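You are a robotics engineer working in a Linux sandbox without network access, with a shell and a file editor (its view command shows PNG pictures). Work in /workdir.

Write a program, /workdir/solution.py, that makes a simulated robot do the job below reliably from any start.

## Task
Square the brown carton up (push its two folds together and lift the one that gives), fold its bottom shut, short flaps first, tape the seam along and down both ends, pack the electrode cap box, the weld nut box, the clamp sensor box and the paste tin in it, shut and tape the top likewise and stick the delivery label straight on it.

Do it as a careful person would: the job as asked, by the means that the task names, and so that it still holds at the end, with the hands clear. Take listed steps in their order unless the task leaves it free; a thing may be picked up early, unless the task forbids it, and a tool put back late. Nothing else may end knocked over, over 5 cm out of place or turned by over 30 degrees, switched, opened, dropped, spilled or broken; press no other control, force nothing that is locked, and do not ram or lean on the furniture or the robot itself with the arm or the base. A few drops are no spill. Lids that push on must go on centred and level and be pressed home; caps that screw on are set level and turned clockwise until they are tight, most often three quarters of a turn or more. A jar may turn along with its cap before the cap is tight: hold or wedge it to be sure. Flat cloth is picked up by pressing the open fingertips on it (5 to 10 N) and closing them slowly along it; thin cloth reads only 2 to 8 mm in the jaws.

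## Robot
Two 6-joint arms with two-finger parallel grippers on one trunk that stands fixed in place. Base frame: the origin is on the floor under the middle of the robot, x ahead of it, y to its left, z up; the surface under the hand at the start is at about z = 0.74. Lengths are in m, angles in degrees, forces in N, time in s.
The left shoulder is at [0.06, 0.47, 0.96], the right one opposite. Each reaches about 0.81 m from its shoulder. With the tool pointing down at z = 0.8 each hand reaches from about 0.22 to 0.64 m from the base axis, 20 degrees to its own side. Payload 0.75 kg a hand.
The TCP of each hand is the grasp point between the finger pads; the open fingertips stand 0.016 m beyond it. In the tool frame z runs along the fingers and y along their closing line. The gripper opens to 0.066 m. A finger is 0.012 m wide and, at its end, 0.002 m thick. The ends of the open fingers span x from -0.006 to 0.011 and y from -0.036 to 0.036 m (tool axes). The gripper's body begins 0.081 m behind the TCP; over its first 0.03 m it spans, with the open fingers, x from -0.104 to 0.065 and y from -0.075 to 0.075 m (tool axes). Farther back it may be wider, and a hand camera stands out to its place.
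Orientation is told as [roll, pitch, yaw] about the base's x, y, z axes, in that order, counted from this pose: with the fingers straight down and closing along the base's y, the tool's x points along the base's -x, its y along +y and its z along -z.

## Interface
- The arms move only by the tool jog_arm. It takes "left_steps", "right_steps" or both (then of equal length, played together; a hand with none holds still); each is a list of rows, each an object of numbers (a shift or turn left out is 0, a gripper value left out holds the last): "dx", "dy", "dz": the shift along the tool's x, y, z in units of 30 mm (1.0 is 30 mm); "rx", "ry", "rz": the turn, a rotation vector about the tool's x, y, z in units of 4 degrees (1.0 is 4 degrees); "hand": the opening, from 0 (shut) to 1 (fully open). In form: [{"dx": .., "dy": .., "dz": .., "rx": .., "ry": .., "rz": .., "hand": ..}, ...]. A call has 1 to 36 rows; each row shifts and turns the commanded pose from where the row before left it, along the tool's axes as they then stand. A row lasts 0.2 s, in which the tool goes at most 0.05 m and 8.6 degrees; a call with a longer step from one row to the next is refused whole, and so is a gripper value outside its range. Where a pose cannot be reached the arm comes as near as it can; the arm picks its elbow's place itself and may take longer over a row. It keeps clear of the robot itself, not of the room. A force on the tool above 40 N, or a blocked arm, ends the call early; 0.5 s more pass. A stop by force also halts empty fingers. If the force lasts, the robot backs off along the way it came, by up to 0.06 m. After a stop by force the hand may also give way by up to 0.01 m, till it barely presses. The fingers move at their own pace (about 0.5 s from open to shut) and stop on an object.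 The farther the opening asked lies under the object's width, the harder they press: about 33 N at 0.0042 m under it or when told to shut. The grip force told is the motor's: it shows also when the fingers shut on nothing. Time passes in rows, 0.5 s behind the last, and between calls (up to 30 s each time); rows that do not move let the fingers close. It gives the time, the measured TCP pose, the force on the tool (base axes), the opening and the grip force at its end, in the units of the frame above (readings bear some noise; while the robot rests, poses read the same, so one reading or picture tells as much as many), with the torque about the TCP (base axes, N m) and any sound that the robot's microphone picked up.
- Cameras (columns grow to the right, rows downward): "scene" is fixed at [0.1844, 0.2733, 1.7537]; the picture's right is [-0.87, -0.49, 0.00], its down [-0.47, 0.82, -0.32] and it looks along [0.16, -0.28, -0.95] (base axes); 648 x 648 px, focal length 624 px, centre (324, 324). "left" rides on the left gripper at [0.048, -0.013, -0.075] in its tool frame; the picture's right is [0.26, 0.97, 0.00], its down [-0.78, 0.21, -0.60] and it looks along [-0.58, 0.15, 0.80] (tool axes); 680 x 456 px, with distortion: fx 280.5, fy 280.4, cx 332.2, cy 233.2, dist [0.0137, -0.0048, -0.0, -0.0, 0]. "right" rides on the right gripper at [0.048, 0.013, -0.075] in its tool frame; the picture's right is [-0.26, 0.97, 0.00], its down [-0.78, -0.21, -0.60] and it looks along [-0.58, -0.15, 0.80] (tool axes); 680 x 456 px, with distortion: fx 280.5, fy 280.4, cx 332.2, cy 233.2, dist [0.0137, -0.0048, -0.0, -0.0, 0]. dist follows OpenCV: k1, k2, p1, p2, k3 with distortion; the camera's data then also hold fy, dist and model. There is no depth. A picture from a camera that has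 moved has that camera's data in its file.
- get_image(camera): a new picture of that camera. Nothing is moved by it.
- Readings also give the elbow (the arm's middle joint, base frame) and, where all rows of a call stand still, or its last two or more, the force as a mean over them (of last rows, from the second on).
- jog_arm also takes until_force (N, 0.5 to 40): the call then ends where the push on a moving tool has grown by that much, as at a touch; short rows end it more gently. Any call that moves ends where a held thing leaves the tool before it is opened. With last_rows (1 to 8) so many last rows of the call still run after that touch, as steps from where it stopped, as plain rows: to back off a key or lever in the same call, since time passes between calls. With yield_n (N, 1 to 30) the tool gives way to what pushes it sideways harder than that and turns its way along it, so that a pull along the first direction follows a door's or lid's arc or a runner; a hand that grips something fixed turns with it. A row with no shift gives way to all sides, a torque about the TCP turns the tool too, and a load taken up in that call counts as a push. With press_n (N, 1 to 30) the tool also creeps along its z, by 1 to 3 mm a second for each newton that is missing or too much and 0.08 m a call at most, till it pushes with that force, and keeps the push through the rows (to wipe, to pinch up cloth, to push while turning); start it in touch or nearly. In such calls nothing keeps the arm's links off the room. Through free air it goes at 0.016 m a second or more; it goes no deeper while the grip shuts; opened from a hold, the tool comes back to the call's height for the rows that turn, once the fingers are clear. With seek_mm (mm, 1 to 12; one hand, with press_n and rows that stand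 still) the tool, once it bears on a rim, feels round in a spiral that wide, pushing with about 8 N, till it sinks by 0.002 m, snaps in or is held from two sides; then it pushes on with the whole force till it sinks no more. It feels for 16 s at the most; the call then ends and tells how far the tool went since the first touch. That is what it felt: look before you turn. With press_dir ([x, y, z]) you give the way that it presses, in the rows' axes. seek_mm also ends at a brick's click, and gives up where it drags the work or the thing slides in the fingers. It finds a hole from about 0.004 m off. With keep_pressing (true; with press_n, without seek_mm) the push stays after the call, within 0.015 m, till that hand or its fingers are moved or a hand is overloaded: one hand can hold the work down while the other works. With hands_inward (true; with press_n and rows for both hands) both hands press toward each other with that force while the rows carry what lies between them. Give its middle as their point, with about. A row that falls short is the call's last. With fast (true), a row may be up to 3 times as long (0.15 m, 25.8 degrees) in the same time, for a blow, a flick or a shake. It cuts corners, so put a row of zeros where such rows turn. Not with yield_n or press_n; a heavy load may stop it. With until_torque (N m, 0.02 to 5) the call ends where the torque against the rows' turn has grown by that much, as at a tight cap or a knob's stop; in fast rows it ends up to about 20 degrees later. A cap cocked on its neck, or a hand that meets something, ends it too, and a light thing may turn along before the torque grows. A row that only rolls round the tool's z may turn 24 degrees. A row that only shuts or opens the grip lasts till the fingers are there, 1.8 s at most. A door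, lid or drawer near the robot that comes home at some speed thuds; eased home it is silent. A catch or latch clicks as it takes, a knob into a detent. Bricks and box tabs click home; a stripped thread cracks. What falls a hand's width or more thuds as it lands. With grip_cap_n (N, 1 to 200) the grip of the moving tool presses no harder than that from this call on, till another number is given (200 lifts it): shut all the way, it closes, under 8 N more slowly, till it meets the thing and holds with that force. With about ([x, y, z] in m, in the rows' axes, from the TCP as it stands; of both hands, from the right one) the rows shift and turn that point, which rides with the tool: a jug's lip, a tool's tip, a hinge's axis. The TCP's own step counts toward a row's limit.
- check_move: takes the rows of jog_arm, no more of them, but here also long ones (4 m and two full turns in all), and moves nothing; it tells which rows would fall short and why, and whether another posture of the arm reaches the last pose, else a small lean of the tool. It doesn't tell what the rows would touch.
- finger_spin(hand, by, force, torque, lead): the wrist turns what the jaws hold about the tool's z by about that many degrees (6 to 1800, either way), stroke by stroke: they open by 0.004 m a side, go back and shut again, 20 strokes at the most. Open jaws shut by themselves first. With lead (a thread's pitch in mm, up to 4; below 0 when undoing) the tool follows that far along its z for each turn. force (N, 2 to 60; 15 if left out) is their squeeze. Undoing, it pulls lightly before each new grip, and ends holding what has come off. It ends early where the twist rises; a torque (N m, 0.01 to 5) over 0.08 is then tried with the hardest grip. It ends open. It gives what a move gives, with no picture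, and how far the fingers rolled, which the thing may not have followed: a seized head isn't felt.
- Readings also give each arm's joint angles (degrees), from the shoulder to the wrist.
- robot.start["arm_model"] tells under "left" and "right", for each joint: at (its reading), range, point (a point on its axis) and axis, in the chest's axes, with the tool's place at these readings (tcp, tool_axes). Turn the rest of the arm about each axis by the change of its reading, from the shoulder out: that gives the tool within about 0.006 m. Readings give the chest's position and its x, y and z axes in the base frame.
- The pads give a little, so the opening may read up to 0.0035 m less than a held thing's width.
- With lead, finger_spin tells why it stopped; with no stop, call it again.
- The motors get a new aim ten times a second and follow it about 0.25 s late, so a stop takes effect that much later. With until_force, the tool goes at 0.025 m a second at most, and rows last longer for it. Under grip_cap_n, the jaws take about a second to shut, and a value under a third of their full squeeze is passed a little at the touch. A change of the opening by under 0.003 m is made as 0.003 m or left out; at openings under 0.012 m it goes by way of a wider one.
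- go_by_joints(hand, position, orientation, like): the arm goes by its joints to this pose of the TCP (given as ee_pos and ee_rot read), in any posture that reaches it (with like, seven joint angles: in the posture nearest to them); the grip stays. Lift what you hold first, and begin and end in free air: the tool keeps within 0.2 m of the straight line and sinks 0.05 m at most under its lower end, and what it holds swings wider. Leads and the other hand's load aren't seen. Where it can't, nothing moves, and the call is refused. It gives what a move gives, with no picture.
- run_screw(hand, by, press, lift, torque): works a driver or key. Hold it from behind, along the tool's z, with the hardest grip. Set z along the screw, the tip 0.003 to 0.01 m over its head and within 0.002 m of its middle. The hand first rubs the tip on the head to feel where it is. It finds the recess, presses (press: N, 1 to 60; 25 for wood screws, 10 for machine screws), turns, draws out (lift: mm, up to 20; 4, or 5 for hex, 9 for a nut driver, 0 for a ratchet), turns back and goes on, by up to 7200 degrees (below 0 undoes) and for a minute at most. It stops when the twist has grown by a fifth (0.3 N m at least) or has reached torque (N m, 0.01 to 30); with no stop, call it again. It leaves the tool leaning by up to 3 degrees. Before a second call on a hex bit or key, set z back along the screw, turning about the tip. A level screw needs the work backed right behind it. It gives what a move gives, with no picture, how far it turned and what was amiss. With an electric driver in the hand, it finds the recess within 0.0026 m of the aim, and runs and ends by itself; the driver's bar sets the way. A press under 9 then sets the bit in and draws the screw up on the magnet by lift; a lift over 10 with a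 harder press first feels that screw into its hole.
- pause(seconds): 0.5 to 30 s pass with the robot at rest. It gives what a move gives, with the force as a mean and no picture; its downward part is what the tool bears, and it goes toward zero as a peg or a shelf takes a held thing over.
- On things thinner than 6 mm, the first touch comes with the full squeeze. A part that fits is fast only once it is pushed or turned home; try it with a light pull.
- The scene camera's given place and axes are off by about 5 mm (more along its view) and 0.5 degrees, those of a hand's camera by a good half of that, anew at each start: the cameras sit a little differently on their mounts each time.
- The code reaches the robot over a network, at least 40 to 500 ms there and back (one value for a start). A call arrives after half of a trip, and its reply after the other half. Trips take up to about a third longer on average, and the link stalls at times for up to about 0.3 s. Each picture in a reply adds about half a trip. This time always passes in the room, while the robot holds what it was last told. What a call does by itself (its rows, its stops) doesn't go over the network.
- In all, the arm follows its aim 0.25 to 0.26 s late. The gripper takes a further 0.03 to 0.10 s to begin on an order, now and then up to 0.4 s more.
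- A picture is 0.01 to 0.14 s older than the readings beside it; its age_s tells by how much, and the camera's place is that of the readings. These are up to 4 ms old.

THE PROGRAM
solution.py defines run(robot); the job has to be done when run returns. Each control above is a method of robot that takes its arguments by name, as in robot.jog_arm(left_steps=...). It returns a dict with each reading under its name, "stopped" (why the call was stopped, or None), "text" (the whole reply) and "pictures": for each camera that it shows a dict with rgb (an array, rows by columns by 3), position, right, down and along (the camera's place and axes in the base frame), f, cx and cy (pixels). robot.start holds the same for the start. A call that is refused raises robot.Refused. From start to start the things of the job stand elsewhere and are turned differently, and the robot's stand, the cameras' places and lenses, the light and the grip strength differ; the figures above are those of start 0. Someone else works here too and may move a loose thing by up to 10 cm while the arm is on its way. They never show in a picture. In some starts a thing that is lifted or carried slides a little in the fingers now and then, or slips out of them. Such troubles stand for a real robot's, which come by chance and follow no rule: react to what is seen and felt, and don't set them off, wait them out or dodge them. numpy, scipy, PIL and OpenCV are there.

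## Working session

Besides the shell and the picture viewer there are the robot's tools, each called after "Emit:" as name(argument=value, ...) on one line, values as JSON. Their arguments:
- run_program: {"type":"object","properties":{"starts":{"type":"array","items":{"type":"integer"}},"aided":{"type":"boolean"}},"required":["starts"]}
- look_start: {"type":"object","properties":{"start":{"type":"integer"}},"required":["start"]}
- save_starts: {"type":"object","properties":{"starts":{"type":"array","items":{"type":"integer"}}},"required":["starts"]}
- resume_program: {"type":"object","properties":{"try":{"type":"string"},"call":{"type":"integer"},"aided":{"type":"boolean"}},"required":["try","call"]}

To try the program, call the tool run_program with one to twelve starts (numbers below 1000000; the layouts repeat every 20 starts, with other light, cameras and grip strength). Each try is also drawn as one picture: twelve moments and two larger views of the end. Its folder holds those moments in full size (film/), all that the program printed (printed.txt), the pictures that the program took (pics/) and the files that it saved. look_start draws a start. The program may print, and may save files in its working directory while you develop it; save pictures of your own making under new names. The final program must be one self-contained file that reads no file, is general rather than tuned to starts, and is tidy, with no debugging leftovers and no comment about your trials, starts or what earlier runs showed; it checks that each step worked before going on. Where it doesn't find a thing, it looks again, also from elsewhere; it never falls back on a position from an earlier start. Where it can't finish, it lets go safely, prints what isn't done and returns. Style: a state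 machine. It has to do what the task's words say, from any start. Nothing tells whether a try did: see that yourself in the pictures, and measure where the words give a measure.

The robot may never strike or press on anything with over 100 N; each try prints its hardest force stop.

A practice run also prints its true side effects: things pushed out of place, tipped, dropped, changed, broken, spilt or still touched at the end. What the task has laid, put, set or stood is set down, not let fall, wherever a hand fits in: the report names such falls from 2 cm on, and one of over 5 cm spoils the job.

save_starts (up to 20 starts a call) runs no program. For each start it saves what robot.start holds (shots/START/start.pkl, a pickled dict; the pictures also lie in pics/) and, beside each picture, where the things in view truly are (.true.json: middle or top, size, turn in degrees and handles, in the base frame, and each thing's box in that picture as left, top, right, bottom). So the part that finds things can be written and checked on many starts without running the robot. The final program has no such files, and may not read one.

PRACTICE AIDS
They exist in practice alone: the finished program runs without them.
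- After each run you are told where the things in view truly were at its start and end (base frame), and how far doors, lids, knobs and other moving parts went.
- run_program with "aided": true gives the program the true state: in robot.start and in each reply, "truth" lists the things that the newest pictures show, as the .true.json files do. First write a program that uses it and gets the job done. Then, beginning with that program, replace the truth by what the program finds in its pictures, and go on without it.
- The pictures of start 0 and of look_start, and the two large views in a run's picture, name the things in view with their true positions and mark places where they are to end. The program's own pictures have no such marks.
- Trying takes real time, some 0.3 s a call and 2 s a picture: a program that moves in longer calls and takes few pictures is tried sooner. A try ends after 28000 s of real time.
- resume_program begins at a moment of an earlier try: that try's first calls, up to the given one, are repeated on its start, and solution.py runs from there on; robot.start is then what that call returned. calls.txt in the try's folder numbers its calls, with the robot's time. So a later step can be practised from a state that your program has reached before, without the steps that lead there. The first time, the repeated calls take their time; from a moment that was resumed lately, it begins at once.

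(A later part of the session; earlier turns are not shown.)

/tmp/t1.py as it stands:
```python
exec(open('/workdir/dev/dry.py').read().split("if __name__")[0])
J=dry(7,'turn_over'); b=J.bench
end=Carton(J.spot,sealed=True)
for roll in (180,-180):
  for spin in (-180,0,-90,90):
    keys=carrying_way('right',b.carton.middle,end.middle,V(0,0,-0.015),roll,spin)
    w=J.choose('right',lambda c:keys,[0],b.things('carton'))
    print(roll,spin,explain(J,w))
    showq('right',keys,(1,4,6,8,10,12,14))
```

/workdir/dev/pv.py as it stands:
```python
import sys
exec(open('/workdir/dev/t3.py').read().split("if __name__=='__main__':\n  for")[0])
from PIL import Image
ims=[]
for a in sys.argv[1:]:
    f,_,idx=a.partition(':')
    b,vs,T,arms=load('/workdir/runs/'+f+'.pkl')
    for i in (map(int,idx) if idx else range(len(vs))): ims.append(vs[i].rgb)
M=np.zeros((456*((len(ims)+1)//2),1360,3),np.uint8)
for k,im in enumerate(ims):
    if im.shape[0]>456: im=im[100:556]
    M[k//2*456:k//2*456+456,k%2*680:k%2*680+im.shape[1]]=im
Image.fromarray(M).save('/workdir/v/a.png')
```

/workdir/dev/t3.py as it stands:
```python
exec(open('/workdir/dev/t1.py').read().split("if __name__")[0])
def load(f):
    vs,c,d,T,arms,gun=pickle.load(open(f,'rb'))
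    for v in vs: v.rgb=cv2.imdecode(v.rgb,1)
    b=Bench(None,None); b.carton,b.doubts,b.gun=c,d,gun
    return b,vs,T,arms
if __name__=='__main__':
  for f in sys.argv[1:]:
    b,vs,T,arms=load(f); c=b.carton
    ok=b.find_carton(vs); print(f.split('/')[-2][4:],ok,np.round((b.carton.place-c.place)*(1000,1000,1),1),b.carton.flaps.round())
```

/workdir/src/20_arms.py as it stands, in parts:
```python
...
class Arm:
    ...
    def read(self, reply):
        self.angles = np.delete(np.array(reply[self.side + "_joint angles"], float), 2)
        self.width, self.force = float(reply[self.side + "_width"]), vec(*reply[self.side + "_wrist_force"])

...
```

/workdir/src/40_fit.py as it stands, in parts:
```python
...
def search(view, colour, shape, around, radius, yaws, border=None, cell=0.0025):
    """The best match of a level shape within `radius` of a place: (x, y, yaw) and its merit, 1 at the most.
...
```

View /workdir/v/a.png

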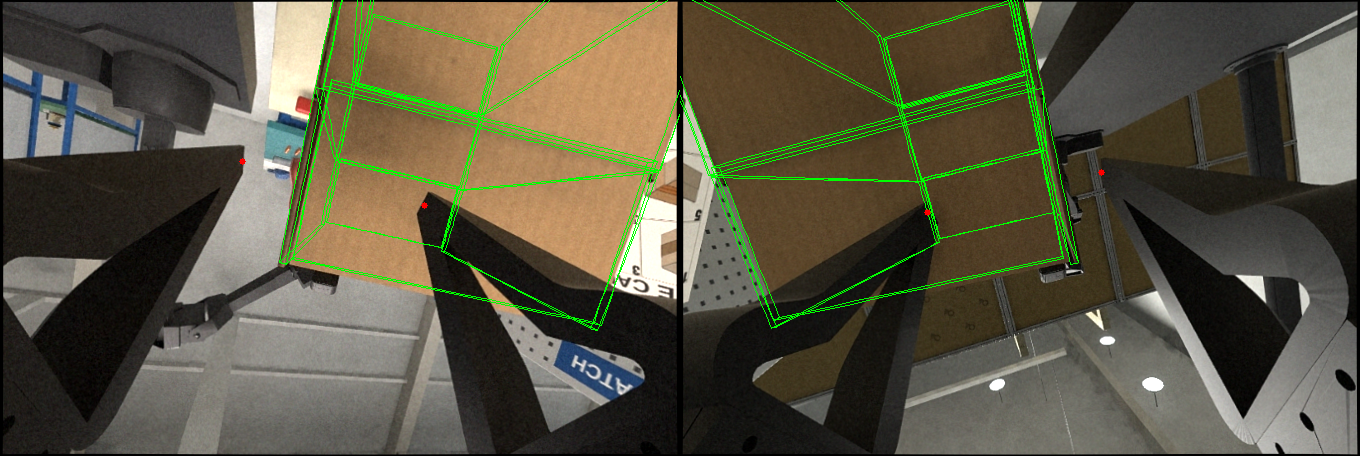

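```bash
cd /workdir; cat > /tmp/q.py <<'EOF'
import glob,re
R=[]
for d in sorted(glob.glob('/workdir/runs/1[01]?_start*')):
    try: L=open(d+'/log.txt').read()
    except: continue
    for blk in re.split(r'\n(?=#\d+ t)',L):
        if '== fold_short' not in blk.split('\n')[0]: continue
        f=re.findall(r'#\d+ f \((-?\d+),(-?\d+),(\S+)\) z(\d+) sp(\S+)',blk)
        c=re.findall(r'carton ok \((-?\d+),(-?\d+),(\S+)\) sp(\d+) \[([^]]*)\] \| \((-?\d+),(-?\d+),(\S+)\) z(\d+) sp(\S+)',blk)
        e=re.findall(r'enter l \S+ (\d+) r \S+ (\d+)',blk)
        if len(f)>=2 and len(c)>=3 and e:
            a=c[-2]; b=f[-2]
            if abs(int(a[4].split(',')[1]))<20: R.append((int(a[8]),float(a[9]),int(a[3]),float(b[2])-float(a[7]),int(b[0])-int(a[5]),int(b[1])-int(a[6]),float(b[4]),e[-1],d[-11:]))
for r in sorted(R): print('z%d sp%.1f est%d dyaw%.1f d(%d,%d) ->%.1f %s %s'%r)
EOF
python /tmp/q.py | awk 'NR%1==0' | cut -c1-75
```

```text
z792 sp87.7 est92 dyaw0.0 d(-1,0) ->87.7 ('0', '0') /102_start0
z792 sp87.7 est92 dyaw0.0 d(-1,1) ->87.7 ('0', '0') 113_start20
z792 sp87.7 est92 dyaw0.0 d(0,0) ->87.7 ('0', '0') 113_start28
z792 sp87.7 est93 dyaw-0.6 d(-2,0) ->87.7 ('0', '0') 119_start35
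z792 sp87.7 est93 dyaw-0.4 d(-2,0) ->87.7 ('0', '0') /102_start8
z792 sp87.7 est93 dyaw-0.3 d(-1,1) ->87.7 ('0', '0') 119_start31
z792 sp87.7 est93 dyaw-0.2 d(0,0) ->87.7 ('0', '0') 113_start37
z792 sp87.7 est93 dyaw0.0 d(-1,0) ->87.7 ('0', '0') /102_start9
z792 sp87.8 est92 dyaw-0.5 d(-1,-1) ->87.8 ('0', '0') 112_start12
z792 sp87.8 est92 dyaw-0.4 d(-1,0) ->87.8 ('0', '0') 113_start38
z792 sp87.8 est92 dyaw-0.2 d(-2,0) ->87.8 ('0', '0') 102_start15
z792 sp87.8 est92 dyaw0.0 d(0,-1) ->87.8 ('5', '0') 119_start22
z792 sp87.8 est93 dyaw-0.4 d(-1,1) ->87.8 ('0', '0') /102_start2
z792 sp87.8 est93 dyaw-0.3 d(-1,0) ->87.8 ('0', '0') 102_start11
z792 sp87.8 est93 dyaw0.0 d(0,0) ->87.8 ('0', '0') /112_start2
z792 sp87.9 est92 dyaw-0.5 d(-1,0) ->87.9 ('5', '0') 113_start29
z792 sp87.9 est92 dyaw0.0 d(-2,0) ->87.9 ('0', '0') /102_start4
z792 sp88.0 est92 dyaw-0.5 d(-1,0) ->88.0 ('0', '0') 119_start25
z792 sp88.0 est92 dyaw-0.1 d(0,-1) ->88.0 ('0', '0') 119_start30
z792 sp88.1 est92 dyaw-0.5 d(-1,-1) ->88.1 ('0', '0') /102_start6
z792 sp88.1 est92 dyaw-0.1 d(-1,1) ->88.1 ('0', '0') 119_start33
z792 sp88.1 est92 dyaw0.0 d(-2,1) ->88.1 ('0', '0') 119_start23
z792 sp88.3 est92 dyaw-0.2 d(-1,0) ->88.3 ('0', '0') 102_start10
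z792 sp88.4 est92 dyaw0.0 d(0,0) ->88.4 ('0', '0') /112_start6
z792 sp89.2 est91 dyaw0.5 d(0,0) ->89.2 ('5', '0') 119_start26
z792 sp89.3 est91 dyaw-0.1 d(-1,0) ->89.3 ('0', '0') 113_start36
z792 sp89.4 est90 dyaw0.0 d(0,0) ->89.4 ('5', '0') 113_start21
z792 sp89.6 est90 dyaw-0.3 d(0,1) ->89.6 ('5', '0') 112_start14
z876 sp85.8 est85 dyaw42.4 d(58,-15) ->67.1 ('10', '0') 119_start24
z876 sp85.8 est86 dyaw0.3 d(-8,0) ->87.7 ('10', '0') 119_start22
z876 sp85.9 est86 dyaw0.0 d(-6,2) ->87.8 ('10', '0') 119_start27
z876 sp87.0 est86 dyaw0.3 d(-12,-4) ->87.7 ('5', '0') /102_start2
z876 sp87.0 est86 dyaw0.8 d(-8,-2) ->87.8 ('5', '0') 102_start10
z876 sp87.1 est88 dyaw0.0 d(-8,1) ->87.7 ('10', '0') /112_start2
z876 sp87.2 est86 dyaw1.1 d(-14,-4) ->87.8 ('5', '0') 119_start33
z876 sp87.2 est87 dyaw0.9 d(-6,-3) ->87.9 ('5', '0') 102_start13
z876 sp87.3 est87 dyaw-0.4 d(-4,3) ->87.9 ('5', '0') 113_start39
z876 sp87.3 est87 dyaw0.7 d(-10,1) ->87.9 ('5', '0') 112_start12
z876 sp87.5 est87 dyaw0.2 d(-10,-2) ->87.7 ('5', '0') 112_start18
z876 sp87.6 est87 dyaw-0.5 d(-15,-6) ->88.1 ('5', '0') 113_start33
z876 sp87.6 est87 dyaw0.1 d(-12,2) ->88.0 ('5', '0') 113_start25
z876 sp87.6 est87 dyaw0.3 d(-10,0) ->87.8 ('5', '0') 102_start11
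z876 sp87.6 est88 dyaw0.3 d(-7,-2) ->87.8 ('10', '0') /102_start8
z876 sp87.8 est88 dyaw0.8 d(-10,-2) ->87.7 ('5', '0') /102_start6
z876 sp87.9 est87 dyaw0.8 d(-8,-2) ->87.7 ('5', '0') 113_start38
z876 sp87.9 est88 dyaw-0.2 d(-11,-2) ->87.7 ('5', '0') 113_start28
z876 sp87.9 est89 dyaw0.2 d(-10,-2) ->88.1 ('10', '0') /112_start6
z876 sp87.9 est89 dyaw0.8 d(-13,0) ->87.7 ('5', '0') 102_start14
z876 sp88.1 est87 dyaw0.2 d(-4,-1) ->87.7 ('5', '0') 113_start37
z876 sp88.1 est87 dyaw0.5 d(-13,-3) ->87.8 ('5', '0') /112_start9
z876 sp88.2 est88 dyaw-0.3 d(-10,-1) ->87.9 ('5', '0') 119_start25
z876 sp88.2 est89 dyaw0.0 d(-7,-1) ->88.0 ('10', '0') 119_start32
z876 sp88.2 est89 dyaw0.1 d(-11,-2) ->87.7 ('5', '0') 119_start35
z876 sp88.5 est89 dyaw0.0 d(-18,-3) ->87.7 ('5', '0') /102_start9
z876 sp88.7 est89 dyaw0.2 d(-9,-2) ->88.3 ('5', '0') 113_start31
z876 sp88.7 est89 dyaw0.3 d(-10,-5) ->87.8 ('5', '0') 119_start34
z876 sp88.7 est89 dyaw0.4 d(-10,-3) ->88.7 ('5', '0') 113_start29
z876 sp88.9 est89 dyaw0.5 d(-11,-4) ->87.7 ('5', '0') 113_start23
z876 sp89.0 est89 dyaw0.0 d(-3,2) ->88.0 ('5', '0') 112_start19
z876 sp89.0 est89 dyaw0.1 d(-12,-1) ->88.5 ('5', '0') 102_start15
z876 sp89.0 est89 dyaw0.2 d(-6,-2) ->87.9 ('10', '0') 102_start12
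z876 sp89.1 est89 dyaw0.0 d(-4,-2) ->88.9 ('5', '0') 113_start21
z876 sp89.1 est89 dyaw0.1 d(-14,-2) ->87.8 ('0', '0') /102_start4
z876 sp89.2 est89 dyaw-0.1 d(-6,-3) ->88.2 ('5', '0') 112_start11
z876 sp89.3 est88 dyaw0.8 d(-8,-4) ->87.7 ('5', '0') 113_start20
z876 sp89.3 est90 dyaw1.7 d(-15,-6) ->87.7 ('5', '0') /112_start0
z876 sp89.4 est90 dyaw1.0 d(-6,-2) ->87.7 ('5', '0') 119_start31
z876 sp89.5 est90 dyaw0.4 d(-10,-7) ->89.0 ('5', '0') 119_start23
z876 sp89.7 est89 dyaw0.0 d(-13,-6) ->89.3 ('5', '0') 113_start36
z876 sp89.8 est90 dyaw0.2 d(-11,-4) ->89.0 ('5', '0') 112_start14
z876 sp89.8 est90 dyaw0.6 d(-12,-5) ->88.6 ('5', '0') 112_start16
z876 sp89.8 est91 dyaw0.3 d(-9,-7) ->87.7 ('5', '0') /102_start0
z876 sp90.1 est90 dyaw0.3 d(-12,-4) ->89.1 ('5', '0') 119_start30
z876 sp90.6 est90 dyaw0.4 d(-9,-4) ->89.4 ('5', '0') 119_start26
```

```bash
cd /workdir; for d in runs/119_start* runs/113_start*; do echo -n "${d:5} "; awk '/== stand/{p=1} /== fold_short/{if(p)exit} p' $d/log.txt | grep -E "enter|carton ok| f " | tail -3 | sed -E 's/.*enter/E/; s/.*carton ok .*\| //; s/.* f //; s/ z[0-9]+//' | tr '\n' ' '; echo; done
```

```text
119_start22 E l 0.9 70 r 1.0 90 (347,-188,-5.7) sp93.8 (366,-198,16.9) sp85.8 [9,-10,-5] [-10,2,4] 
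119_start23 E l 0.9 70 r 1.0 90 (380,-180,-7.3) sp92.7 (368,-198,13.1) sp89.5 [9,-10,-7] [-9,3,4] 
119_start24 E l 0.9 70 r 1.0 90 (379,-177,0.5) sp90.6 (363,-192,16.4) sp85.8 [9,-10,-6] [-8,2,3] 
119_start25 E l 1.0 70 r 1.0 90 (386,-231,-0.9) sp89.8 (372,-192,15.7) sp88.2 [8,-11,-5] [-10,3,3] 
119_start26 E l 0.9 70 r 1.0 90 (384,-180,-5.2) sp90.5 (370,-195,12.6) sp90.6 [9,-12,-5] [-10,2,4] 
119_start27 E l 0.9 70 r 1.0 90 (347,-186,-0.5) sp90.3 (372,-198,18.4) sp85.9 [9,-12,-5] [-11,3,3] 
119_start30 E l 0.9 70 r 1.0 90 (390,-200,-5.9) sp92.9 (378,-194,12.8) sp90.1 [8,-11,-5] [-9,3,4] 
119_start31 E l 0.9 70 r 1.0 90 (374,-184,-4.0) sp88.8 (367,-198,12.3) sp89.4 [9,-11,-6] [-8,2,3] 
119_start32 E l 0.9 70 r 1.0 90 (359,-231,-2.3) sp91.2 (371,-197,16.7) sp88.2 [8,-11,-5] [-10,2,4] 
119_start33 E l 0.8 40 r 0.7 90 (348,-184,12.3) sp89.0 (338,-163,12.6) sp66.0 [8,-10,-5] [-10,2,4] 
119_start34 E l 1.0 70 r 0.8 90 (386,-230,3.5) sp91.6 (376,-195,14.0) sp88.7 [9,-11,-4] [-9,1,4] 
119_start35 E l 0.9 70 r 1.0 90 (377,-184,-5.6) sp88.9 (372,-194,14.6) sp88.2 [7,-10,-4] [-10,4,3] 
113_start20 E l 0.9 70 r 0.9 90 (376,-182,-5.7) sp89.8 (366,-194,13.5) sp89.3 [9,-11,-6] [-10,1,4] 
113_start21 E l 0.9 70 r 1.0 90 (386,-184,-7.3) sp93.5 (374,-198,14.0) sp89.1 [8,-10,-4] [-10,2,4] 
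113_start23 E l 0.9 70 r 1.0 90 (380,-184,-5.9) sp91.9 (365,-200,13.5) sp88.9 [8,-9,-7] [-10,2,4] 
113_start25 E l 0.9 70 r 1.0 90 (383,-227,-0.5) sp91.9 (370,-194,15.7) sp87.6 [8,-11,-6] [-10,3,3] 
113_start28 E l 0.9 70 r 0.9 90 (378,-201,3.3) sp90.0 (367,-196,15.7) sp87.9 [9,-10,-5] [-10,2,4] 
113_start29 E l 0.9 70 r 1.0 90 (388,-221,-2.8) sp92.7 (376,-197,14.0) sp88.7 [10,-11,-4] [-11,3,4] 
113_start31 E l 0.9 70 r 1.0 90 (371,-176,-6.1) sp91.6 (369,-198,13.3) sp88.7 [9,-12,-5] [-8,2,3] 
113_start33 E l 0.9 40 r 0.7 90 (349,-182,11.8) sp89.3 (336,-161,12.1) sp65.9 [8,-11,-5] [-8,3,4] 
113_start36 E l 0.9 70 r 1.0 90 (384,-183,-1.2) sp92.2 (372,-196,13.1) sp89.7 [9,-12,-5] [-8,2,4] 
113_start37 E l 0.9 70 r 0.9 90 (341,-183,5.7) sp89.2 (370,-196,15.8) sp88.1 [9,-10,-7] [-9,2,4] 
113_start38 E l 0.9 70 r 0.7 90 (356,-184,10.7) sp88.2 (371,-198,14.2) sp87.9 [9,-11,-5] [-10,3,3] 
113_start39 E l 0.9 70 r 0.7 90 (356,-182,10.4) sp90.3 (370,-197,15.4) sp87.3 [10,-13,-4] [-10,2,3] 
```

```bash
cd /workdir; sed -n '/== fetch_gun/,$p' runs/119_start32/log.txt | cut -c1-250 | head -34; echo; sed -n '/== pack/,$p' runs/119_start34/log.txt | cut -c1-200 | head -90
```

```text
#162 t366 cpu96 pic69 == fetch_gun
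   #165 t371 gun ok (402,-651,-8.0) [[0.4, -0.652, 0.769]]
   #165 enter r 0.5 (P[50,0,5][0,0,180],0)
   #169 t381 gun ok (401,-652,-7.5) [[0.4, -0.652, 0.769]]
#172 t389 cpu96 pic73 == seat_gun
   #172 enter r 1.0 (-0.2,0.1)
   #178 t403 grip ok [-2,-1,-2] [0.1 2.3 0.8]
#178 t403 cpu97 pic75 == tape
   #178 enter r 0.9 (-50,0)
   STOP #179 t406 stopped in row 9 (right hand): the held thing left the tool; the commanded pose is now the measured one F [0,2,2] [1,1,2]
   NOTE #179 t406 heard: thud, thud
   NOTE #179 t406 stopped in row 9 (right hand): the held thing left the tool; the commanded pose is now the measured one
   FAILED #179 stopped in row 9 (right hand): the held thing left the tool; the commanded pose is now the measured one ['tape', 'enter', 'enter', 'enter', 'with_room', 'move', 'travel', 'play', 'jog', 'check']
tape: stopped in row 9 (right hand): the held thing left the tool; the commanded pose is now the measured one
#179 t406 cpu97 pic75 == recover
#183 t412 cpu97 pic75 == fetch_gun
   #188 t421 gun NO (448,-452,108.9) [[0.403, -0.776, 0.761]]
   #191 t424 gun NO (448,-452,108.9) [[0.403, -0.776, 0.761]]
   #194 t429 gun NO (448,-452,108.9) [[0.403, -0.776, 0.761]]
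   FAILED #194 the tape gun is not to be seen ['fetch_gun', 'take_gun', 'look_round']
fetch_gun: the tape gun is not to be seen
#194 t429 cpu98 pic81 == recover
#195 t431 cpu98 pic81 == fetch_gun
   #198 t433 gun NO (448,-452,108.9) [[0.403, -0.776, 0.761]]
   #201 t436 gun NO (448,-452,108.9) [[0.403, -0.776, 0.761]]
   #204 t440 gun NO (448,-452,108.9) [[0.403, -0.776, 0.761]]
   FAILED #204 the tape gun is not to be seen ['fetch_gun', 'take_gun', 'look_round']
fetch_gun: the tape gun is not to be seen
#204 t440 cpu99 pic87 == recover
#205 t442 cpu99 pic87 == fetch_gun
   #208 t445 gun NO (448,-452,108.9) [[0.403, -0.776, 0.761]]
   #211 t448 gun NO (448,-452,108.9) [[0.403, -0.776, 0.761]]
   #214 t452 gun NO (448,-452,108.9) [[0.403, -0.776, 0.761]]
   FAILED #214 the tape gun is not to be seen ['fetch_gun', 'take_gun', 'look_round']

#254 t548 cpu20 pic102 == pack
   #259 t557 carton ok (394,-197,16.3) sp92 [-1,0,1,-4] | (396,-195,17.0) z792 sp87.7 b[90,90,90,90]
   #259 enter l 1.0 P[0,0,9][0,0,0]
   #262 t566 item ok weld  (306,102,149.2) | [306,103,759] -30.0
   #265 enter l 1.0 P[265,45,759][180,0,180]
   #277 enter r 1.0 P[0,0,9][0,0,0]
   #280 t608 item ok weld  (266,43,-0.4) | [268,44,759] 180.0
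   #283 enter r 0.5 (270,5)
#293 t638 cpu21 pic109 == pack
   #295 t638 item ok weld  (420,-133,-72.2) | [421,-131,766] 108.0
   #300 t650 carton ok (394,-196,16.3) sp93 [3,0,0,1] | (397,-195,16.7) z792 sp87.7 b[90,90,90,90]
   #300 enter l 1.0 P[0,0,8][0,0,0]
   #303 t654 item ok paste (405,129,0.0) | [404,131,758] 112.0
   #306 enter l 1.0 P[265,45,758][180,0,180]
   #317 enter r 1.0 P[0,0,8][0,0,120]
   #321 t694 item ok paste (265,43,0.0) | [266,44,758] 111.0
   #324 enter r 0.5 (330,5)
#334 t723 cpu24 pic118 == pack
   #336 t723 item ok paste (367,-261,-14.6) | [370,-258,766] 98.0
   #341 t733 carton ok (395,-196,16.2) sp92 [0,0,1,3] | (396,-195,16.9) z792 sp87.7 b[90,90,90,90]
   #341 enter l 0.6 P[0,0,10][0,0,180]
   #344 t737 item ok elect (281,202,-179.6) | [280,203,754] 1.0
   #347 enter l 1.0 P[265,45,754][180,0,0]
   #358 enter r 1.0 P[0,0,10][0,0,180]
   #361 t769 item ok elect (264,42,179.5) | [265,44,754] 0.0
   FAILED #363 the right hand has missed the electrode cap box ['pack', 'take']
pack: the right hand has missed the electrode cap box
#363 t774 cpu25 pic127 == recover
#366 t778 cpu25 pic127 == pack
   #371 t788 carton ok (395,-196,16.2) sp92 [-1,0,1,-5] | (396,-195,16.9) z792 sp87.7 b[90,90,90,90]
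   #372 enter r 1.0 P[0,0,10][0,0,180]
   #375 t799 item NO elect (264,42,179.5) | [263,79,760] -1.0
   #378 t804 item ok elect (264,99,-1.2) | [263,79,760] -1.0
   #378 enter r -inf None
   FAILED #378 the right hand cannot get at its work ['pack', 'take', 'approach_item', 'approach', 'enter', 'enter']
pack: the right hand cannot get at its work
#378 t804 cpu26 pic134 == recover
#378 t804 cpu26 pic134 == pack
   #383 t814 carton ok (395,-196,16.3) sp92 [0,0,1,-7] | (396,-195,16.9) z792 sp87.7 b[90,90,90,90]
   #383 enter l 1.0 P[0,0,10][0,0,0]
   #386 t818 item ok elect (263,81,-1.2) | [263,79,760] -1.0
   #386 enter l 1.0 P[0,0,10][0,0,0]
   #389 t820 item NO elect (263,81,-1.2) | [263,79,760] -1.0
   #392 t824 item ok elect (262,82,-0.9) | [263,79,760] -1.0
   #392 enter l 1.0 P[0,0,10][0,0,0]
   #395 t828 item ok elect (264,83,-1.2) | [263,79,760] -1.0
   FAILED #397 the left hand has missed the electrode cap box ['pack', 'move_item', 'take']
pack: the left hand has missed the electrode cap box
#397 t833 cpu27 pic145 == recover
#400 t837 cpu27 pic145 == pack
   #405 t842 carton ok (394,-197,16.3) sp93 [1,0,1,-2] | (396,-195,16.9) z792 sp87.7 b[90,90,90,90]
   #405 enter l 1.0 P[0,0,10][0,40,0]
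   #408 t846 item NO elect (264,83,-1.2) | [263,82,760] -1.0
   #411 t850 item ok elect (263,60,-1.3) | [263,82,760] -1.0
   #411 enter l 1.0 P[0,0,10][0,40,0]
   #414 t854 item NO elect (263,60,-1.3) | [263,82,760] -1.0
   #417 t858 item NO elect (263,60,-1.3) | [263,82,760] -1.0
   #420 t862 item NO elect (263,60,-1.3) | [263,82,760] -1.0
   #423 t866 item NO elect (263,60,-1.3) | [263,82,760] -1.0
   FAILED #423 the electrode cap box is not to be seen ['pack', 'move_item', 'take', 'approach_item', 'approach', 'look_round']
pack: the electrode cap box is not to be seen
#423 t866 cpu29 pic160 == recover
#423 t866 cpu29 pic160 == pack
   #428 t873 carton ok (395,-196,16.2) sp92 [1,0,1,-2] | (396,-195,16.9) z792 sp87.7 b[90,90,90,90]
   #429 enter r 0.5 P[0,0,10][0,0,0]
   #432 t886 item ok elect (263,85,-1.5) | [263,82,760] -1.0
   #432 enter r -0.9 P[0,0,10][0,0,0]
   FAILED #432 the right hand cannot get at its work ['pack', 'take', 'approach_item', 'approach', 'enter', 'enter']
pack: the right hand cannot get at its work
#432 t886 cpu30 pic165 == recover
#432 t886 cpu30 pic165 == pack
   #437 t897 carton ok (395,-197,16.2) sp92 [0,0,1,-7] | (396,-195,16.9) z792 sp87.7 b[90,90,90,90]
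   #437 enter l 1.0 P[0,0,10][0,40,0]
   #440 t902 item ok elect (259,86,-1.4) | [263,82,760] -1.0
   FAILED #442 the left hand has missed the electrode cap box ['pack', 'move_item', 'take']
pack: the left hand has missed the electrode cap box
#442 t906 cpu30 pic170 == give_up
#442 t906 cpu30 pic170 == recover
#445 t911 cpu31 pic170 == tidy
   #448 t914 gun ok (339,-661,-0.1) [[0.341, -0.661, 0.769]]
   #451 t916 gun ok (339,-661,-0.1) [[0.341, -0.661, 0.769]]
   #451 enter r 1.0 (P[50,0,5][0,0,180],0)
   #455 t926 gun ok (340,-662,0.4) [[0.341, -0.661, 0.769]]
   #458 enter r 1.0 (P[50,0,5][0,0,180],0)
   #465 t947 gun ok (305,-681,1.9) [[0.307, -0.681, 0.769]]
#465 t947 cpu31 pic178 == free_hands
#465 t947 cpu31 pic178 == withdraw
not done: pack the electrode cap box, pack the clamp sensor box, shut and tape the top, stick the label on straight
end #467 t960 cpu31
```

```bash
cd /workdir; ls runs/119_start32/gun_*.pkl | head -5 | tr '\n' ' '; python dev/pv.py 119_start32/gun_188 119_start32/gun_191:1 119_start32/gun_169:1; python - <<'EOF'
exec(open('/workdir/dev/t3.py').read().split("if __name__=='__main__':\n  for")[0])
b,vs,T,arms=load('/workdir/runs/119_start32/gun_188.pkl'); print({k:v for k,v in T.items() if 'gun' in k})
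b,vs,T,arms=load('/workdir/runs/119_start32/gun_169.pkl'); print({k:v for k,v in T.items() if 'gun' in k})
EOF
```

```text
runs/119_start32/gun_165.pkl runs/119_start32/gun_169.pkl runs/119_start32/gun_188.pkl runs/119_start32/gun_191.pkl runs/119_start32/gun_194.pkl {'red tape gun': {'name': 'red tape gun', 'centre': [0.331, -0.714, 0.767], 'size': [0.307, 0.125, 0.058], 'yaw': 149.0, 'tilt': 176, 'foot_top_z': [0.727, 0.808], 'handles': [[0.403, -0.776, 0.761]]}}
{'red tape gun': {'name': 'red tape gun', 'centre': [0.495, -0.648, 0.769], 'size': [0.307, 0.125, 0.058], 'yaw': -8.0, 'tilt': 0, 'foot_top_z': [0.74, 0.798], 'handles': [[0.4, -0.652, 0.769]]}}
```

View /workdir/v/a.png

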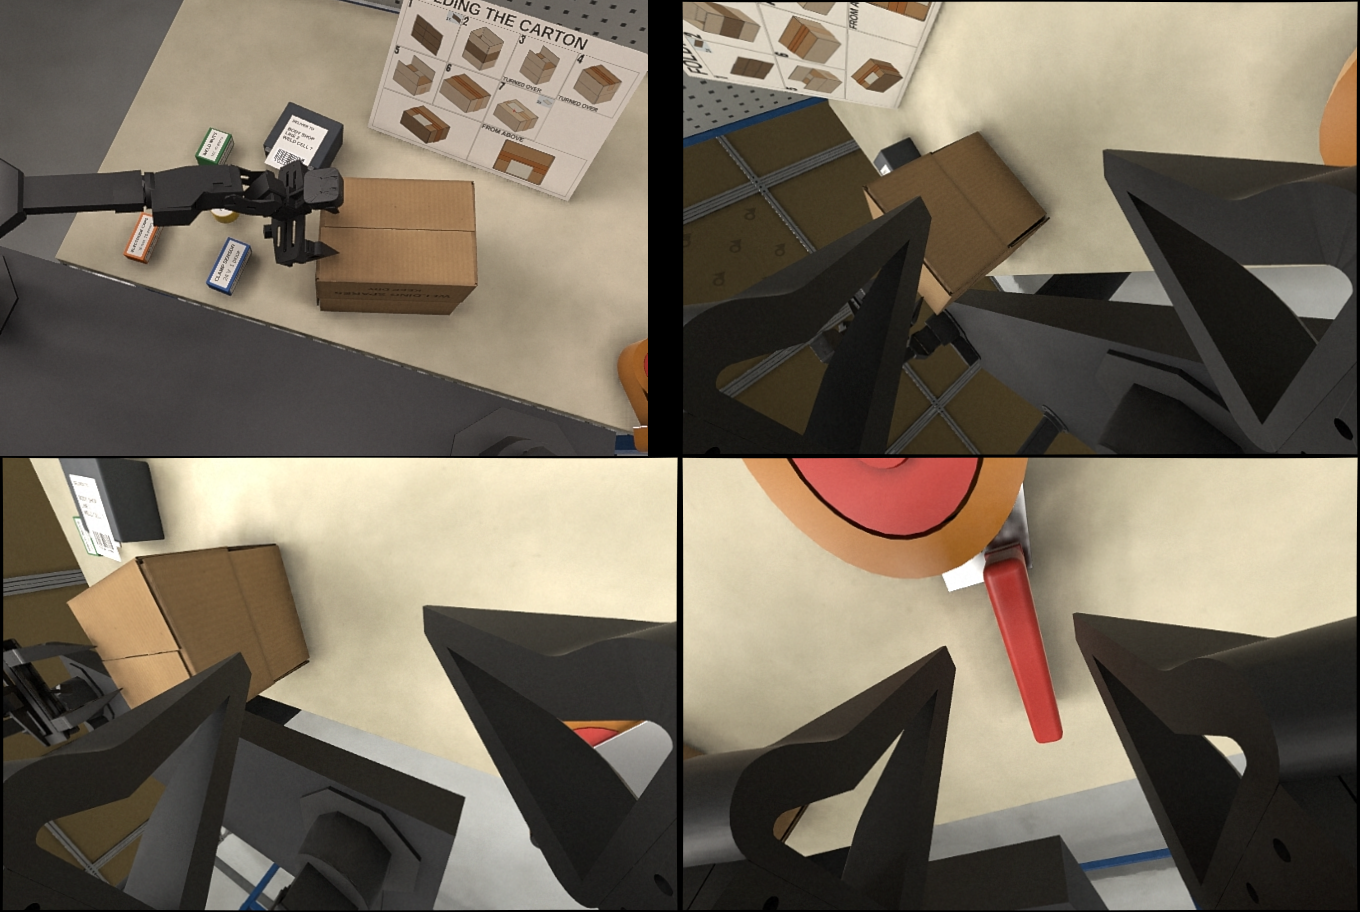

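```bash
cd /workdir; cat > /tmp/q.py <<'EOF'
import glob,re
n=0
for d in sorted(glob.glob('/workdir/runs/*_start*'),key=lambda d:int(d.split('/')[-1].split('_')[0])):
    r=int(d.split('/')[-1].split('_')[0])
    if r<95: continue
    try: L=open(d+'/log.txt').read().split('\n')
    except: continue
    n+=1
    for i,l in enumerate(L):
        if 'FAILED' in l and ('held thing left' in l or 'slipped' in l or 'has missed the' in l and 'flap' not in l):
            nxt=[x for x in L[i:i+25] if re.search(r' (gun|item) (ok|NO)',x)][:1]
            prev=[x for x in L[max(0,i-12):i] if re.search(r' (gun|item) (ok|NO)',x)][-1:]
            st=re.search(r"\[(.*)\]",l).group(1).replace("'",'').replace(', ',' ')
            print(d[14:],'MISS' if 'missed' in l else 'slip',st[:60].replace('follow play jog check',''),'|',*[re.sub(r'.*(gun|item) ','',x) .split('|')[-1][:34] for x in prev],'->',*[re.sub(r'.*(gun|item) ','',x)[:64] for x in nxt])
print(n)
EOF
python /tmp/q.py
```

```text
095_start0 MISS pack move_item take |  [235,242,758] 61.0 -> ok paste (239,240,-120.0) | [235,242,758] 61.0
095_start0 MISS pack move_item take |  [235,242,758] 61.0 -> ok paste (239,241,-120.0) | [235,242,758] 61.0
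095_start0 MISS pack move_item take |  [235,242,758] 61.0 -> ok paste (239,241,-120.0) | [235,242,758] 61.0
095_start0 MISS pack move_item take |  [235,242,758] 61.0 ->
095_start1 slip pack move_item take shift follow play move |  [273,75,759] -127.0 -> ok weld  (263,79,51.8) | [270,77,759] -129.0
099_start6 slip clear take_gun g shift follow play move | ok (295,-521,-11.1) [[0.291, -0.52 -> ok clamp (407,72,77.0) | [407,67,757] 77.0
099_start3 slip return_gun put_gun enter enter with_room move travel play mo | ->
099_start3 slip recover free_hands grip move | ->
099_start3 slip tidy put_gun g follow follow play move | ok (408,-667,21.6) [[0.396, -0.671 -> ok (381,-598,2.8) [[0.37, -0.607, 0.769]]
099_start1 slip pack move_item take g shift follow play move |  [287,319,757] -1.0 -> NO clamp (281,324,-1.3) | [287,322,757] -3.0
099_start1 slip fold_long grip move | ->
099_start2 slip fetch_gun take_gun g shift follow play move | ok (382,-623,0.0) [[0.376, -0.627, -> ok (380,-625,1.1) [[0.373, -0.627, 0.769]]
099_start2 slip tape roll g follow follow play move | -> NO (463,-496,109.6) [[0.467, -0.549, 0.772]]
102_start9 slip recover put_gun g follow follow play move | ok (339,-661,0.1) [[0.34, -0.663,  -> NO (340,-660,0.1) [[0.328, -0.716, 0.758]]
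102_start4 MISS pack move_item take |  [335,270,759] -117.0 -> ok weld  (418,328,58.7) | [408,328,759] -121.0
102_start12 MISS pack move_item take |  [275,72,757] -5.0 -> ok clamp (271,78,-5.7) | [275,76,757] -5.0
102_start12 MISS pack move_item take |  [275,76,757] -5.0 -> ok clamp (272,82,-6.4) | [276,80,757] -6.0
102_start12 MISS pack move_item take |  [276,80,757] -6.0 -> ok clamp (273,86,-7.2) | [277,84,757] -7.0
102_start12 MISS pack move_item take |  [277,84,757] -7.0 -> ok (340,-662,0.6) [[0.34, -0.664, 0.769]]
102_start8 MISS pack take |  [253,48,754] 0.0 -> ok elect (315,16,3.0) | [310,15,754] 3.0
102_start2 slip pack take g shift follow play move |  [259,45,759] 0.0 -> ok weld  (261,42,-0.4) | [259,41,759] -1.0
102_start6 slip pack move_item take g shift follow play move |  [440,199,757] 55.0 -> ok clamp (418,187,63.6) | [418,185,757] 63.0
112_start13 MISS clear move_item take |  [282,168,759] 39.0 -> NO weld  (282,169,39.1) | [307,244,759] 38.0
112_start2 slip recover put_gun g follow  | ok (340,-660,-0.5) [[0.332, -0.663 -> NO (341,-661,-0.2) [[0.314, -0.762, 0.761]]
112_start19 slip fetch_gun take_gun g shift  | ok (341,-661,-0.2) [[0.339, -0.661 -> ok (333,-662,-1.6) [[0.332, -0.664, 0.769]]
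112_start19 MISS pack take |  [262,48,757] -180.0 -> ok clamp (284,-34,0.7) | [287,-33,757] -180.0
113_start39 MISS pack take |  [268,48,758] 33.0 -> ok paste (508,212,0.0) | [277,-10,758] 34.0
113_start25 MISS pack move_item take |  [356,170,759] 100.0 -> ok weld  (385,122,100.0) | [384,124,759] 100.0
113_start25 slip pack move_item take g shift  |  [278,245,754] 31.0 -> NO elect (281,245,30.1) | [276,250,754] 27.0
119_start22 slip pack move_item take g shift  |  [437,121,759] 1.0 -> ok weld  (436,127,-2.6) | [435,124,759] -3.0
119_start22 slip pack put enter enter with_room move travel play jog check |  [266,46,757] 180.0 -> ok clamp (275,30,-1.7) | [273,29,757] 178.0
119_start23 slip pack move_item take g shift  |  [313,279,759] -1.0 -> NO weld  (317,284,-0.6) | [312,282,759] -1.0
119_start26 slip clear move_item take g shift  |  [407,67,757] 77.0 -> NO clamp (408,68,76.4) | [415,64,757] 71.0
119_start26 MISS pack move_item take |  [257,66,754] -17.0 -> NO elect (259,66,163.2) | [336,114,754] -15.0
119_start26 slip pack move_item take g shift  |  [439,203,757] 60.0 -> NO clamp (441,203,61.0) | [439,203,757] 60.0
119_start32 slip tape enter enter enter with_room move travel play jog check | ok (401,-652,-7.5) [[0.4, -0.652,  -> NO (448,-452,108.9) [[0.403, -0.776, 0.761]]
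119_start25 slip tape enter enter enter with_room move travel play jog check | ok (340,-725,-0.1) [[0.345, -0.722 -> ok (509,-561,87.8) [[0.412, -0.419, 1.203]]
119_start34 MISS pack take |  [265,44,754] 0.0 -> NO elect (264,42,179.5) | [263,79,760] -1.0
119_start34 MISS pack move_item take |  [263,79,760] -1.0 -> NO elect (264,83,-1.2) | [263,82,760] -1.0
119_start34 MISS pack move_item take |  [263,82,760] -1.0 -> ok (339,-661,-0.1) [[0.341, -0.661, 0.769]]
119_start33 MISS pack move_item take |  [392,299,758] 145.0 -> NO paste (394,299,0.0) | [391,224,758] 145.0
88
```

```bash
cd /workdir; cat src/40_fit.py
```

```text
# ---------------------------------------------------------------- fitting shapes to pictures

TABLE_MIDDLE = vec(0.42, -0.1)
HUES = {"card": vec(0.18, -0.19), "orange": vec(0.42, -0.36), "green": vec(-0.4, -0.16), "blue": vec(-0.35, 0.38),
        "yellow": vec(0.1, -0.55), "red": vec(0.85, 0.05), "tape": vec(0.4, -0.7)}
WHITES = {"white": 1.15, "shaded white": 0.6}


def tones(view):
    """Logarithms of red over green, blue over green and green for each pixel."""
    red, green, blue = cv2.split(np.log(cv2.GaussianBlur(view.rgb.astype(np.float32), (0, 0), 0.7) + 2))
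    return np.dstack([red - green, blue - green, green])


def table_tone(views):
    """The tone in which a camera shows the bare table."""
    places = np.mgrid[0.2:0.62:0.015, -0.7:0.55:0.015, TABLE:TABLE + 1].reshape(3, -1).T
    seen = []
    for view in views:
        pixels = view.pixels(places)
        columns, rows = pixels[view.shows(pixels) & (view.depths(places) > 0.05)].round().astype(int).T
        seen.append(tones(view)[rows, columns])
    seen = np.vstack(seen)
    seen = seen[seen[:, 2] > np.percentile(seen[:, 2], 90) - 0.5]
    tone = np.median(seen, 0)
    for radius in (0.12, 0.06, 0.04):
        tone = np.median(seen[np.linalg.norm(seen[:, :2] - tone[:2], axis=1) < radius], 0)
    return tone


def likeness(view, colour):
    """For each pixel: 1 where it has that colour, -1 where it has not, 0 where a dark part of the robot may hide it."""
    if colour not in view.maps:
        tone = tones(view) - view.table
        chroma, light = tone[..., :2], tone[..., 2]
        dark = (light < -0.6) & (chroma[..., 1] > -0.07) & (np.abs(chroma[..., 0]) < 0.2) | (light < -2.0)
        if colour in WHITES:
            table = np.exp(view.table[2] + vec(view.table[0], 0, view.table[1]))
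            level = (view.rgb / table).astype(np.float32)
            like = np.clip(5 * (np.minimum(level[..., 2], 1.15 * level[..., 0]) - WHITES[colour]), -5, 1.5)
        elif colour == "gun":
            pink = np.where(light > -0.7, np.clip((chroma @ vec(1, 0.8) - 0.125) / 0.03, -1, 1), -1)
            like = np.max([likeness(view, "red"), likeness(view, "tape"), pink], 0)
            like[(chroma[..., 0] > 0.4) & (chroma[..., 1] < 0.1)] = 1
        else:
            hue = HUES[colour]
            along, across = chroma @ hue / (hue @ hue), np.abs(chroma @ vec(-hue[1], hue[0])) / (hue @ hue)
            least = 0.7 if colour == "orange" else 0.5
            like = np.clip((along - least) / 0.25, -1, np.clip((0.2 + 0.25 * along - across) / 0.06, -1, 1))
            like[dark | (along > 2.6) & (colour == "card")] = 0
        view.maps[colour] = like.astype(np.float32)
    return view.maps[colour]


def sample(image, pixels):
    pixels = pixels.astype(np.float32)
    return cv2.remap(image, pixels[..., 0], pixels[..., 1], cv2.INTER_LINEAR)


def silhouette(pieces, size):
    """A mask of the convex hulls of some sets of pixels."""
    mask = np.zeros(size[::-1], np.uint8)
    for pixels in pieces:
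        cv2.fillConvexPoly(mask, cv2.convexHull(np.round(16 * np.clip(pixels, -1e4, 1e4)).astype(np.int32)), 1, shift=4)
    return mask


def coverage(view, colour, pieces):
    """The area of some convex pieces that shows in a colour, less the area that does not."""
    mask = silhouette([view.pixels(piece) for piece in pieces if view.depths(piece).min() > 0.02], view.size)
    return float((likeness(view, colour) * mask).sum() * (view.depths(np.vstack(pieces)).mean() / view.focal[0]) ** 2)


def search(view, colour, shape, around, radius, yaws, border=None, cell=0.0025):
    """The best match of a level shape within `radius` of a place: (x, y, yaw) and its merit, 1 at the most.

    The shape has `colour` inside, and round it another one or, if given, that of `border`.
    """
    base = np.vstack(shape(vec(*around[:2], 0)))
    height = base[:, 2].mean()

    def footprint(points):
        rays = points - view.pose.p
        return ((view.pose.p + rays * (height - view.pose.p[2]) / rays[:, 2:])[:, :2] - around[:2]) / cell

    if view.pose.p[2] < base[:, 2].max() + max(0.05, np.ptp(base[:, 2])):
        return None, -np.inf
    half = int(1.1 * np.linalg.norm(footprint(base), axis=1).max()) + 7
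    steps = np.arange(-half - int(radius / cell), half + int(radius / cell) + 1) * cell
    ground = np.stack([*np.meshgrid(around[0] + steps, around[1] + steps), np.full((len(steps),) * 2, height)], -1)
    pixels = np.where(view.depths(ground)[..., None] > 0.03, view.pixels(ground), -9)
    within = sample(likeness(view, colour), pixels)
    if colour in WHITES:
        within = np.clip(cv2.morphologyEx(within, cv2.MORPH_CLOSE, np.ones((3, 3))), -1, 1)
    beside = -within if border is None else 2 * np.maximum(sample(likeness(view, border), pixels), 0) - 1
    best = (None, -np.inf)
    for yaw in yaws:
        inside = silhouette([footprint(piece) + half for piece in shape(vec(*around[:2], yaw))], (2 * half + 1,) * 2)
        ring = cv2.dilate(inside, np.ones((9, 9) if border is None else (5, 5))) - inside
        merits = sum(cv2.matchTemplate(image, (part / (2 * part.sum())).astype(np.float32), cv2.TM_CCORR)
                     for image, part in ((within, inside), (beside, ring)))
        _, merit, _, (column, row) = cv2.minMaxLoc(merits)
        if merit > best[1]:
            best = (vec(*ground[row + half, column + half, :2], yaw), merit)
    return best


def outline(view, pieces):
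    """Points on the outline of some convex pieces, as mixtures of their corners, and the outward normals there."""
    first = np.cumsum([0] + [len(piece) for piece in pieces])
    ahead = [i for i, piece in enumerate(pieces) if view.depths(piece).min() > 0.02]
    corners = view.pixels(np.vstack(pieces))
    mixtures, normals = [np.zeros((0, first[-1]))], [np.zeros((0, 2))]
    for i in ahead:
        hull = first[i] + cv2.convexHull(corners[first[i]:first[i + 1]].astype(np.float32), returnPoints=False).ravel()
        for a, b in zip(hull, np.roll(hull, -1)):
            edge = corners[b] - corners[a]
            count = min(int(norm(edge) / 4 + 0.6), 60)
            mixture = np.zeros((count, first[-1]))
            mixture[:, b] = (np.arange(count) + 0.5) / max(count, 1)
            mixture[:, a] = 1 - mixture[:, b]
            mixtures.append(mixture)
            normals.append(np.tile(vec(edge[1], -edge[0]) / max(norm(edge), 1e-9), (count, 1)))
    mixtures, normals = np.vstack(mixtures), np.vstack(normals)
    pixels = view.pixels(mixtures @ np.vstack(pieces))
    mixtures, normals, pixels = (part[view.shows(pixels, 8)] for part in (mixtures, normals, pixels))
    if len(pixels):
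        mask = silhouette([corners[first[i]:first[i + 1]] for i in ahead], view.size)
        free = ~sample(mask, pixels[:, None] + normals[:, None] * vec(2, 4, 6)[:, None]).any(1)
        mixtures, normals = mixtures[free], normals[free]
    return mixtures, normals


def bordered(view, colour, pieces):
    """The share of the outline of some convex pieces that has a colour just outside it."""
    mixtures, normals = outline(view, pieces)
    if len(normals) < 8:
        return 0
    points = mixtures @ np.vstack(pieces)
    steps = np.outer(view.focal[0] / view.depths(points), np.linspace(0, 0.005, 6))
    return np.mean(sample(likeness(view, colour), view.pixels(points)[:, None] + normals[:, None] * steps[..., None]).max(1) > 0)


def edge_offsets(like, pixels, normals, reach):
    """How far along each normal the nearest strong step from 1 to -1 lies, and whether there is one."""
    steps = np.arange(-np.ceil(reach.max()) - 4, np.ceil(reach.max()) + 4.1, 0.5)
    profiles = sample(like, pixels[:, None] + normals[:, None] * steps[:, None])
    kernel = np.r_[np.ones(5), 0, -np.ones(5)] / 5
    drops = cv2.filter2D(profiles, -1, kernel[None].astype(np.float32))
    peaks = (drops >= np.roll(drops, 1, 1)) & (drops >= np.roll(drops, -1, 1)) & (drops > 1.1)
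    peaks &= np.abs(steps) <= reach[:, None]
    best = np.argmax(peaks * (drops + 1 - np.abs(steps) / reach[:, None]), 1)
    near = np.maximum(drops - 0.8 * drops[np.arange(len(best)), best, None], 0) * (np.abs(steps - steps[best, None]) < 2)
    return (near * steps).sum(1) / np.maximum(near.sum(1), 1e-9), peaks.any(1)


def fit(views, colour, shape, guess, spread, reach=0.015):
    """Adjust a shape's values till its outline lies on the edges in the views.

    `shape(values)` gives convex pieces as arrays of corners; `spread` tells how far each value may be off.
    Gives the values and, for each view, the share of the unhidden outline that agrees.
    """
    guess, spread = np.array(guess, float), np.array(spread, float)
    change, shares = np.zeros(len(guess)), np.zeros(len(views))
    for limit in np.geomspace(reach, 0.003, 6):
        values = guess + spread * change
        pieces = shape(values)
        corners = np.vstack(pieces)
        moved = [np.vstack(shape(values + 0.01 * step)) for step in np.diag(spread)]
        slopes, misses = [np.zeros((0, len(guess)))], [np.zeros(0)]
        for i, view in enumerate(views):
            mixtures, normals = outline(view, pieces)
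            shares[i] = 0
            if len(normals) < 8:
                continue
            like = likeness(view, colour)
            pixels = view.pixels(mixtures @ corners)
            scale = view.depths(mixtures @ corners) / view.focal[0]
            offsets, found = edge_offsets(like, pixels, normals, np.maximum(limit / scale, 2))
            sides = sample(like, pixels[:, None] + normals[:, None] * vec(-3, 3)[:, None])
            shares[i] = found.sum() / max(np.sum(found | (np.abs(sides).min(1) > 0.3)), len(found) / 3)
            if shares[i] > 0.4:
                slope = [((view.pixels(mixtures @ shifted) - pixels) * normals).sum(1) for shifted in moved]
                slopes.append((100 * np.array(slope) * scale).T[found])
                misses.append((offsets * scale)[found])
        slopes, misses, step = np.vstack(slopes), np.concatenate(misses), np.zeros(len(guess))
        for _ in range(6):
            weights = 1 / (0.002 ** 2 + (limit / 4) ** 2) / (1 + ((misses - slopes @ step) / (limit / 3)) ** 2)
            step = np.linalg.solve(slopes.T * weights @ slopes + np.eye(len(guess)), slopes.T * weights @ misses - change)
        change += step
    return guess + spread * change, shares


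def locate(views, colour, shape, known, yaws, least, border=None, reach=0.006):
    """(x, y, yaw) of a level shape, at the place that the views bear out best; None if they do not show it.

    A shape with a `known` place is looked for there first, and then round about it.
    """
    def fitted(guess):
        place, shares = fit(views, colour, shape, guess, (0.01, 0.01, 8), reach)
        if border and not any(bordered(view, border, shape(place)) > 0.25 for view in views):
            shares[:] = 0
        return np.sum(shares[shares > 0.55] ** 4), shares.max(), place

    found = []
    if known is not None:
        support, share, place = fitted(known)
        if share > 0.93:
            return place
        if share > 0.8:
            found.append((support, place))
    for view in views:
        guess, merit = search(view, colour, shape, *((TABLE_MIDDLE, 0.6) if known is None else (known, 0.22)), yaws, border)
        if merit > least / 2:
            guess, merit = search(view, colour, shape, guess, np.ptp(np.vstack(shape(guess)), axis=0).max() / 2, yaws, border)
        if merit > least:
            support, share, place = fitted(guess)
            if support > 0.13:
                found.append((support, place))
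            if support > 0.5 * min(len(views), 4):
                break
    return max(found, key=lambda option: option[0], default=(0, None))[1]
```

```bash
cd /workdir; python dev/pv.py 119_start34/item_375:1 119_start34/item_378:12 119_start34/item_389:1; sed -n '/== tape/,/== seat_gun/p' runs/119_start25/log.txt | cut -c1-170 | head -14
```

```text
#214 t451 cpu22 pic87 == tape
   #214 enter r 0.9 (-50,0)
   STOP #215 t454 stopped in row 10 (right hand): the held thing left the tool; the commanded pose is now the measured one F [-1,3,2] [0,0,-1]
   NOTE #215 t454 heard: thud
   NOTE #215 t454 stopped in row 10 (right hand): the held thing left the tool; the commanded pose is now the measured one
   FAILED #215 stopped in row 10 (right hand): the held thing left the tool; the commanded pose is now the measured one ['tape', 'enter', 'enter', 'enter', 'with_room', '
tape: stopped in row 10 (right hand): the held thing left the tool; the commanded pose is now the measured one
#215 t454 cpu22 pic87 == recover
#219 t460 cpu22 pic87 == fetch_gun
   #224 t470 gun ok (509,-561,87.8) [[0.412, -0.419, 1.203]]
   #224 enter r 1.0 (P[50,0,5][0,0,180],0)
   #227 t475 gun ok (509,-562,87.5) [[0.514, -0.562, 0.769]]
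#230 t484 cpu23 pic91 == seat_gun
#235 t494 cpu23 pic93 == tapeTraceback (most recent call last):
  File "/workdir/dev/pv.py", line 7, in <module>
    b,vs,T,arms=load('/workdir/runs/'+f+'.pkl')
                ~~~~^^^^^^^^^^^^^^^^^^^^^^^^^^^
  File "<string>", line 3, in load
FileNotFoundError: [Errno 2] No such file or directory: '/workdir/runs/119_start34/item_375.pkl'
```

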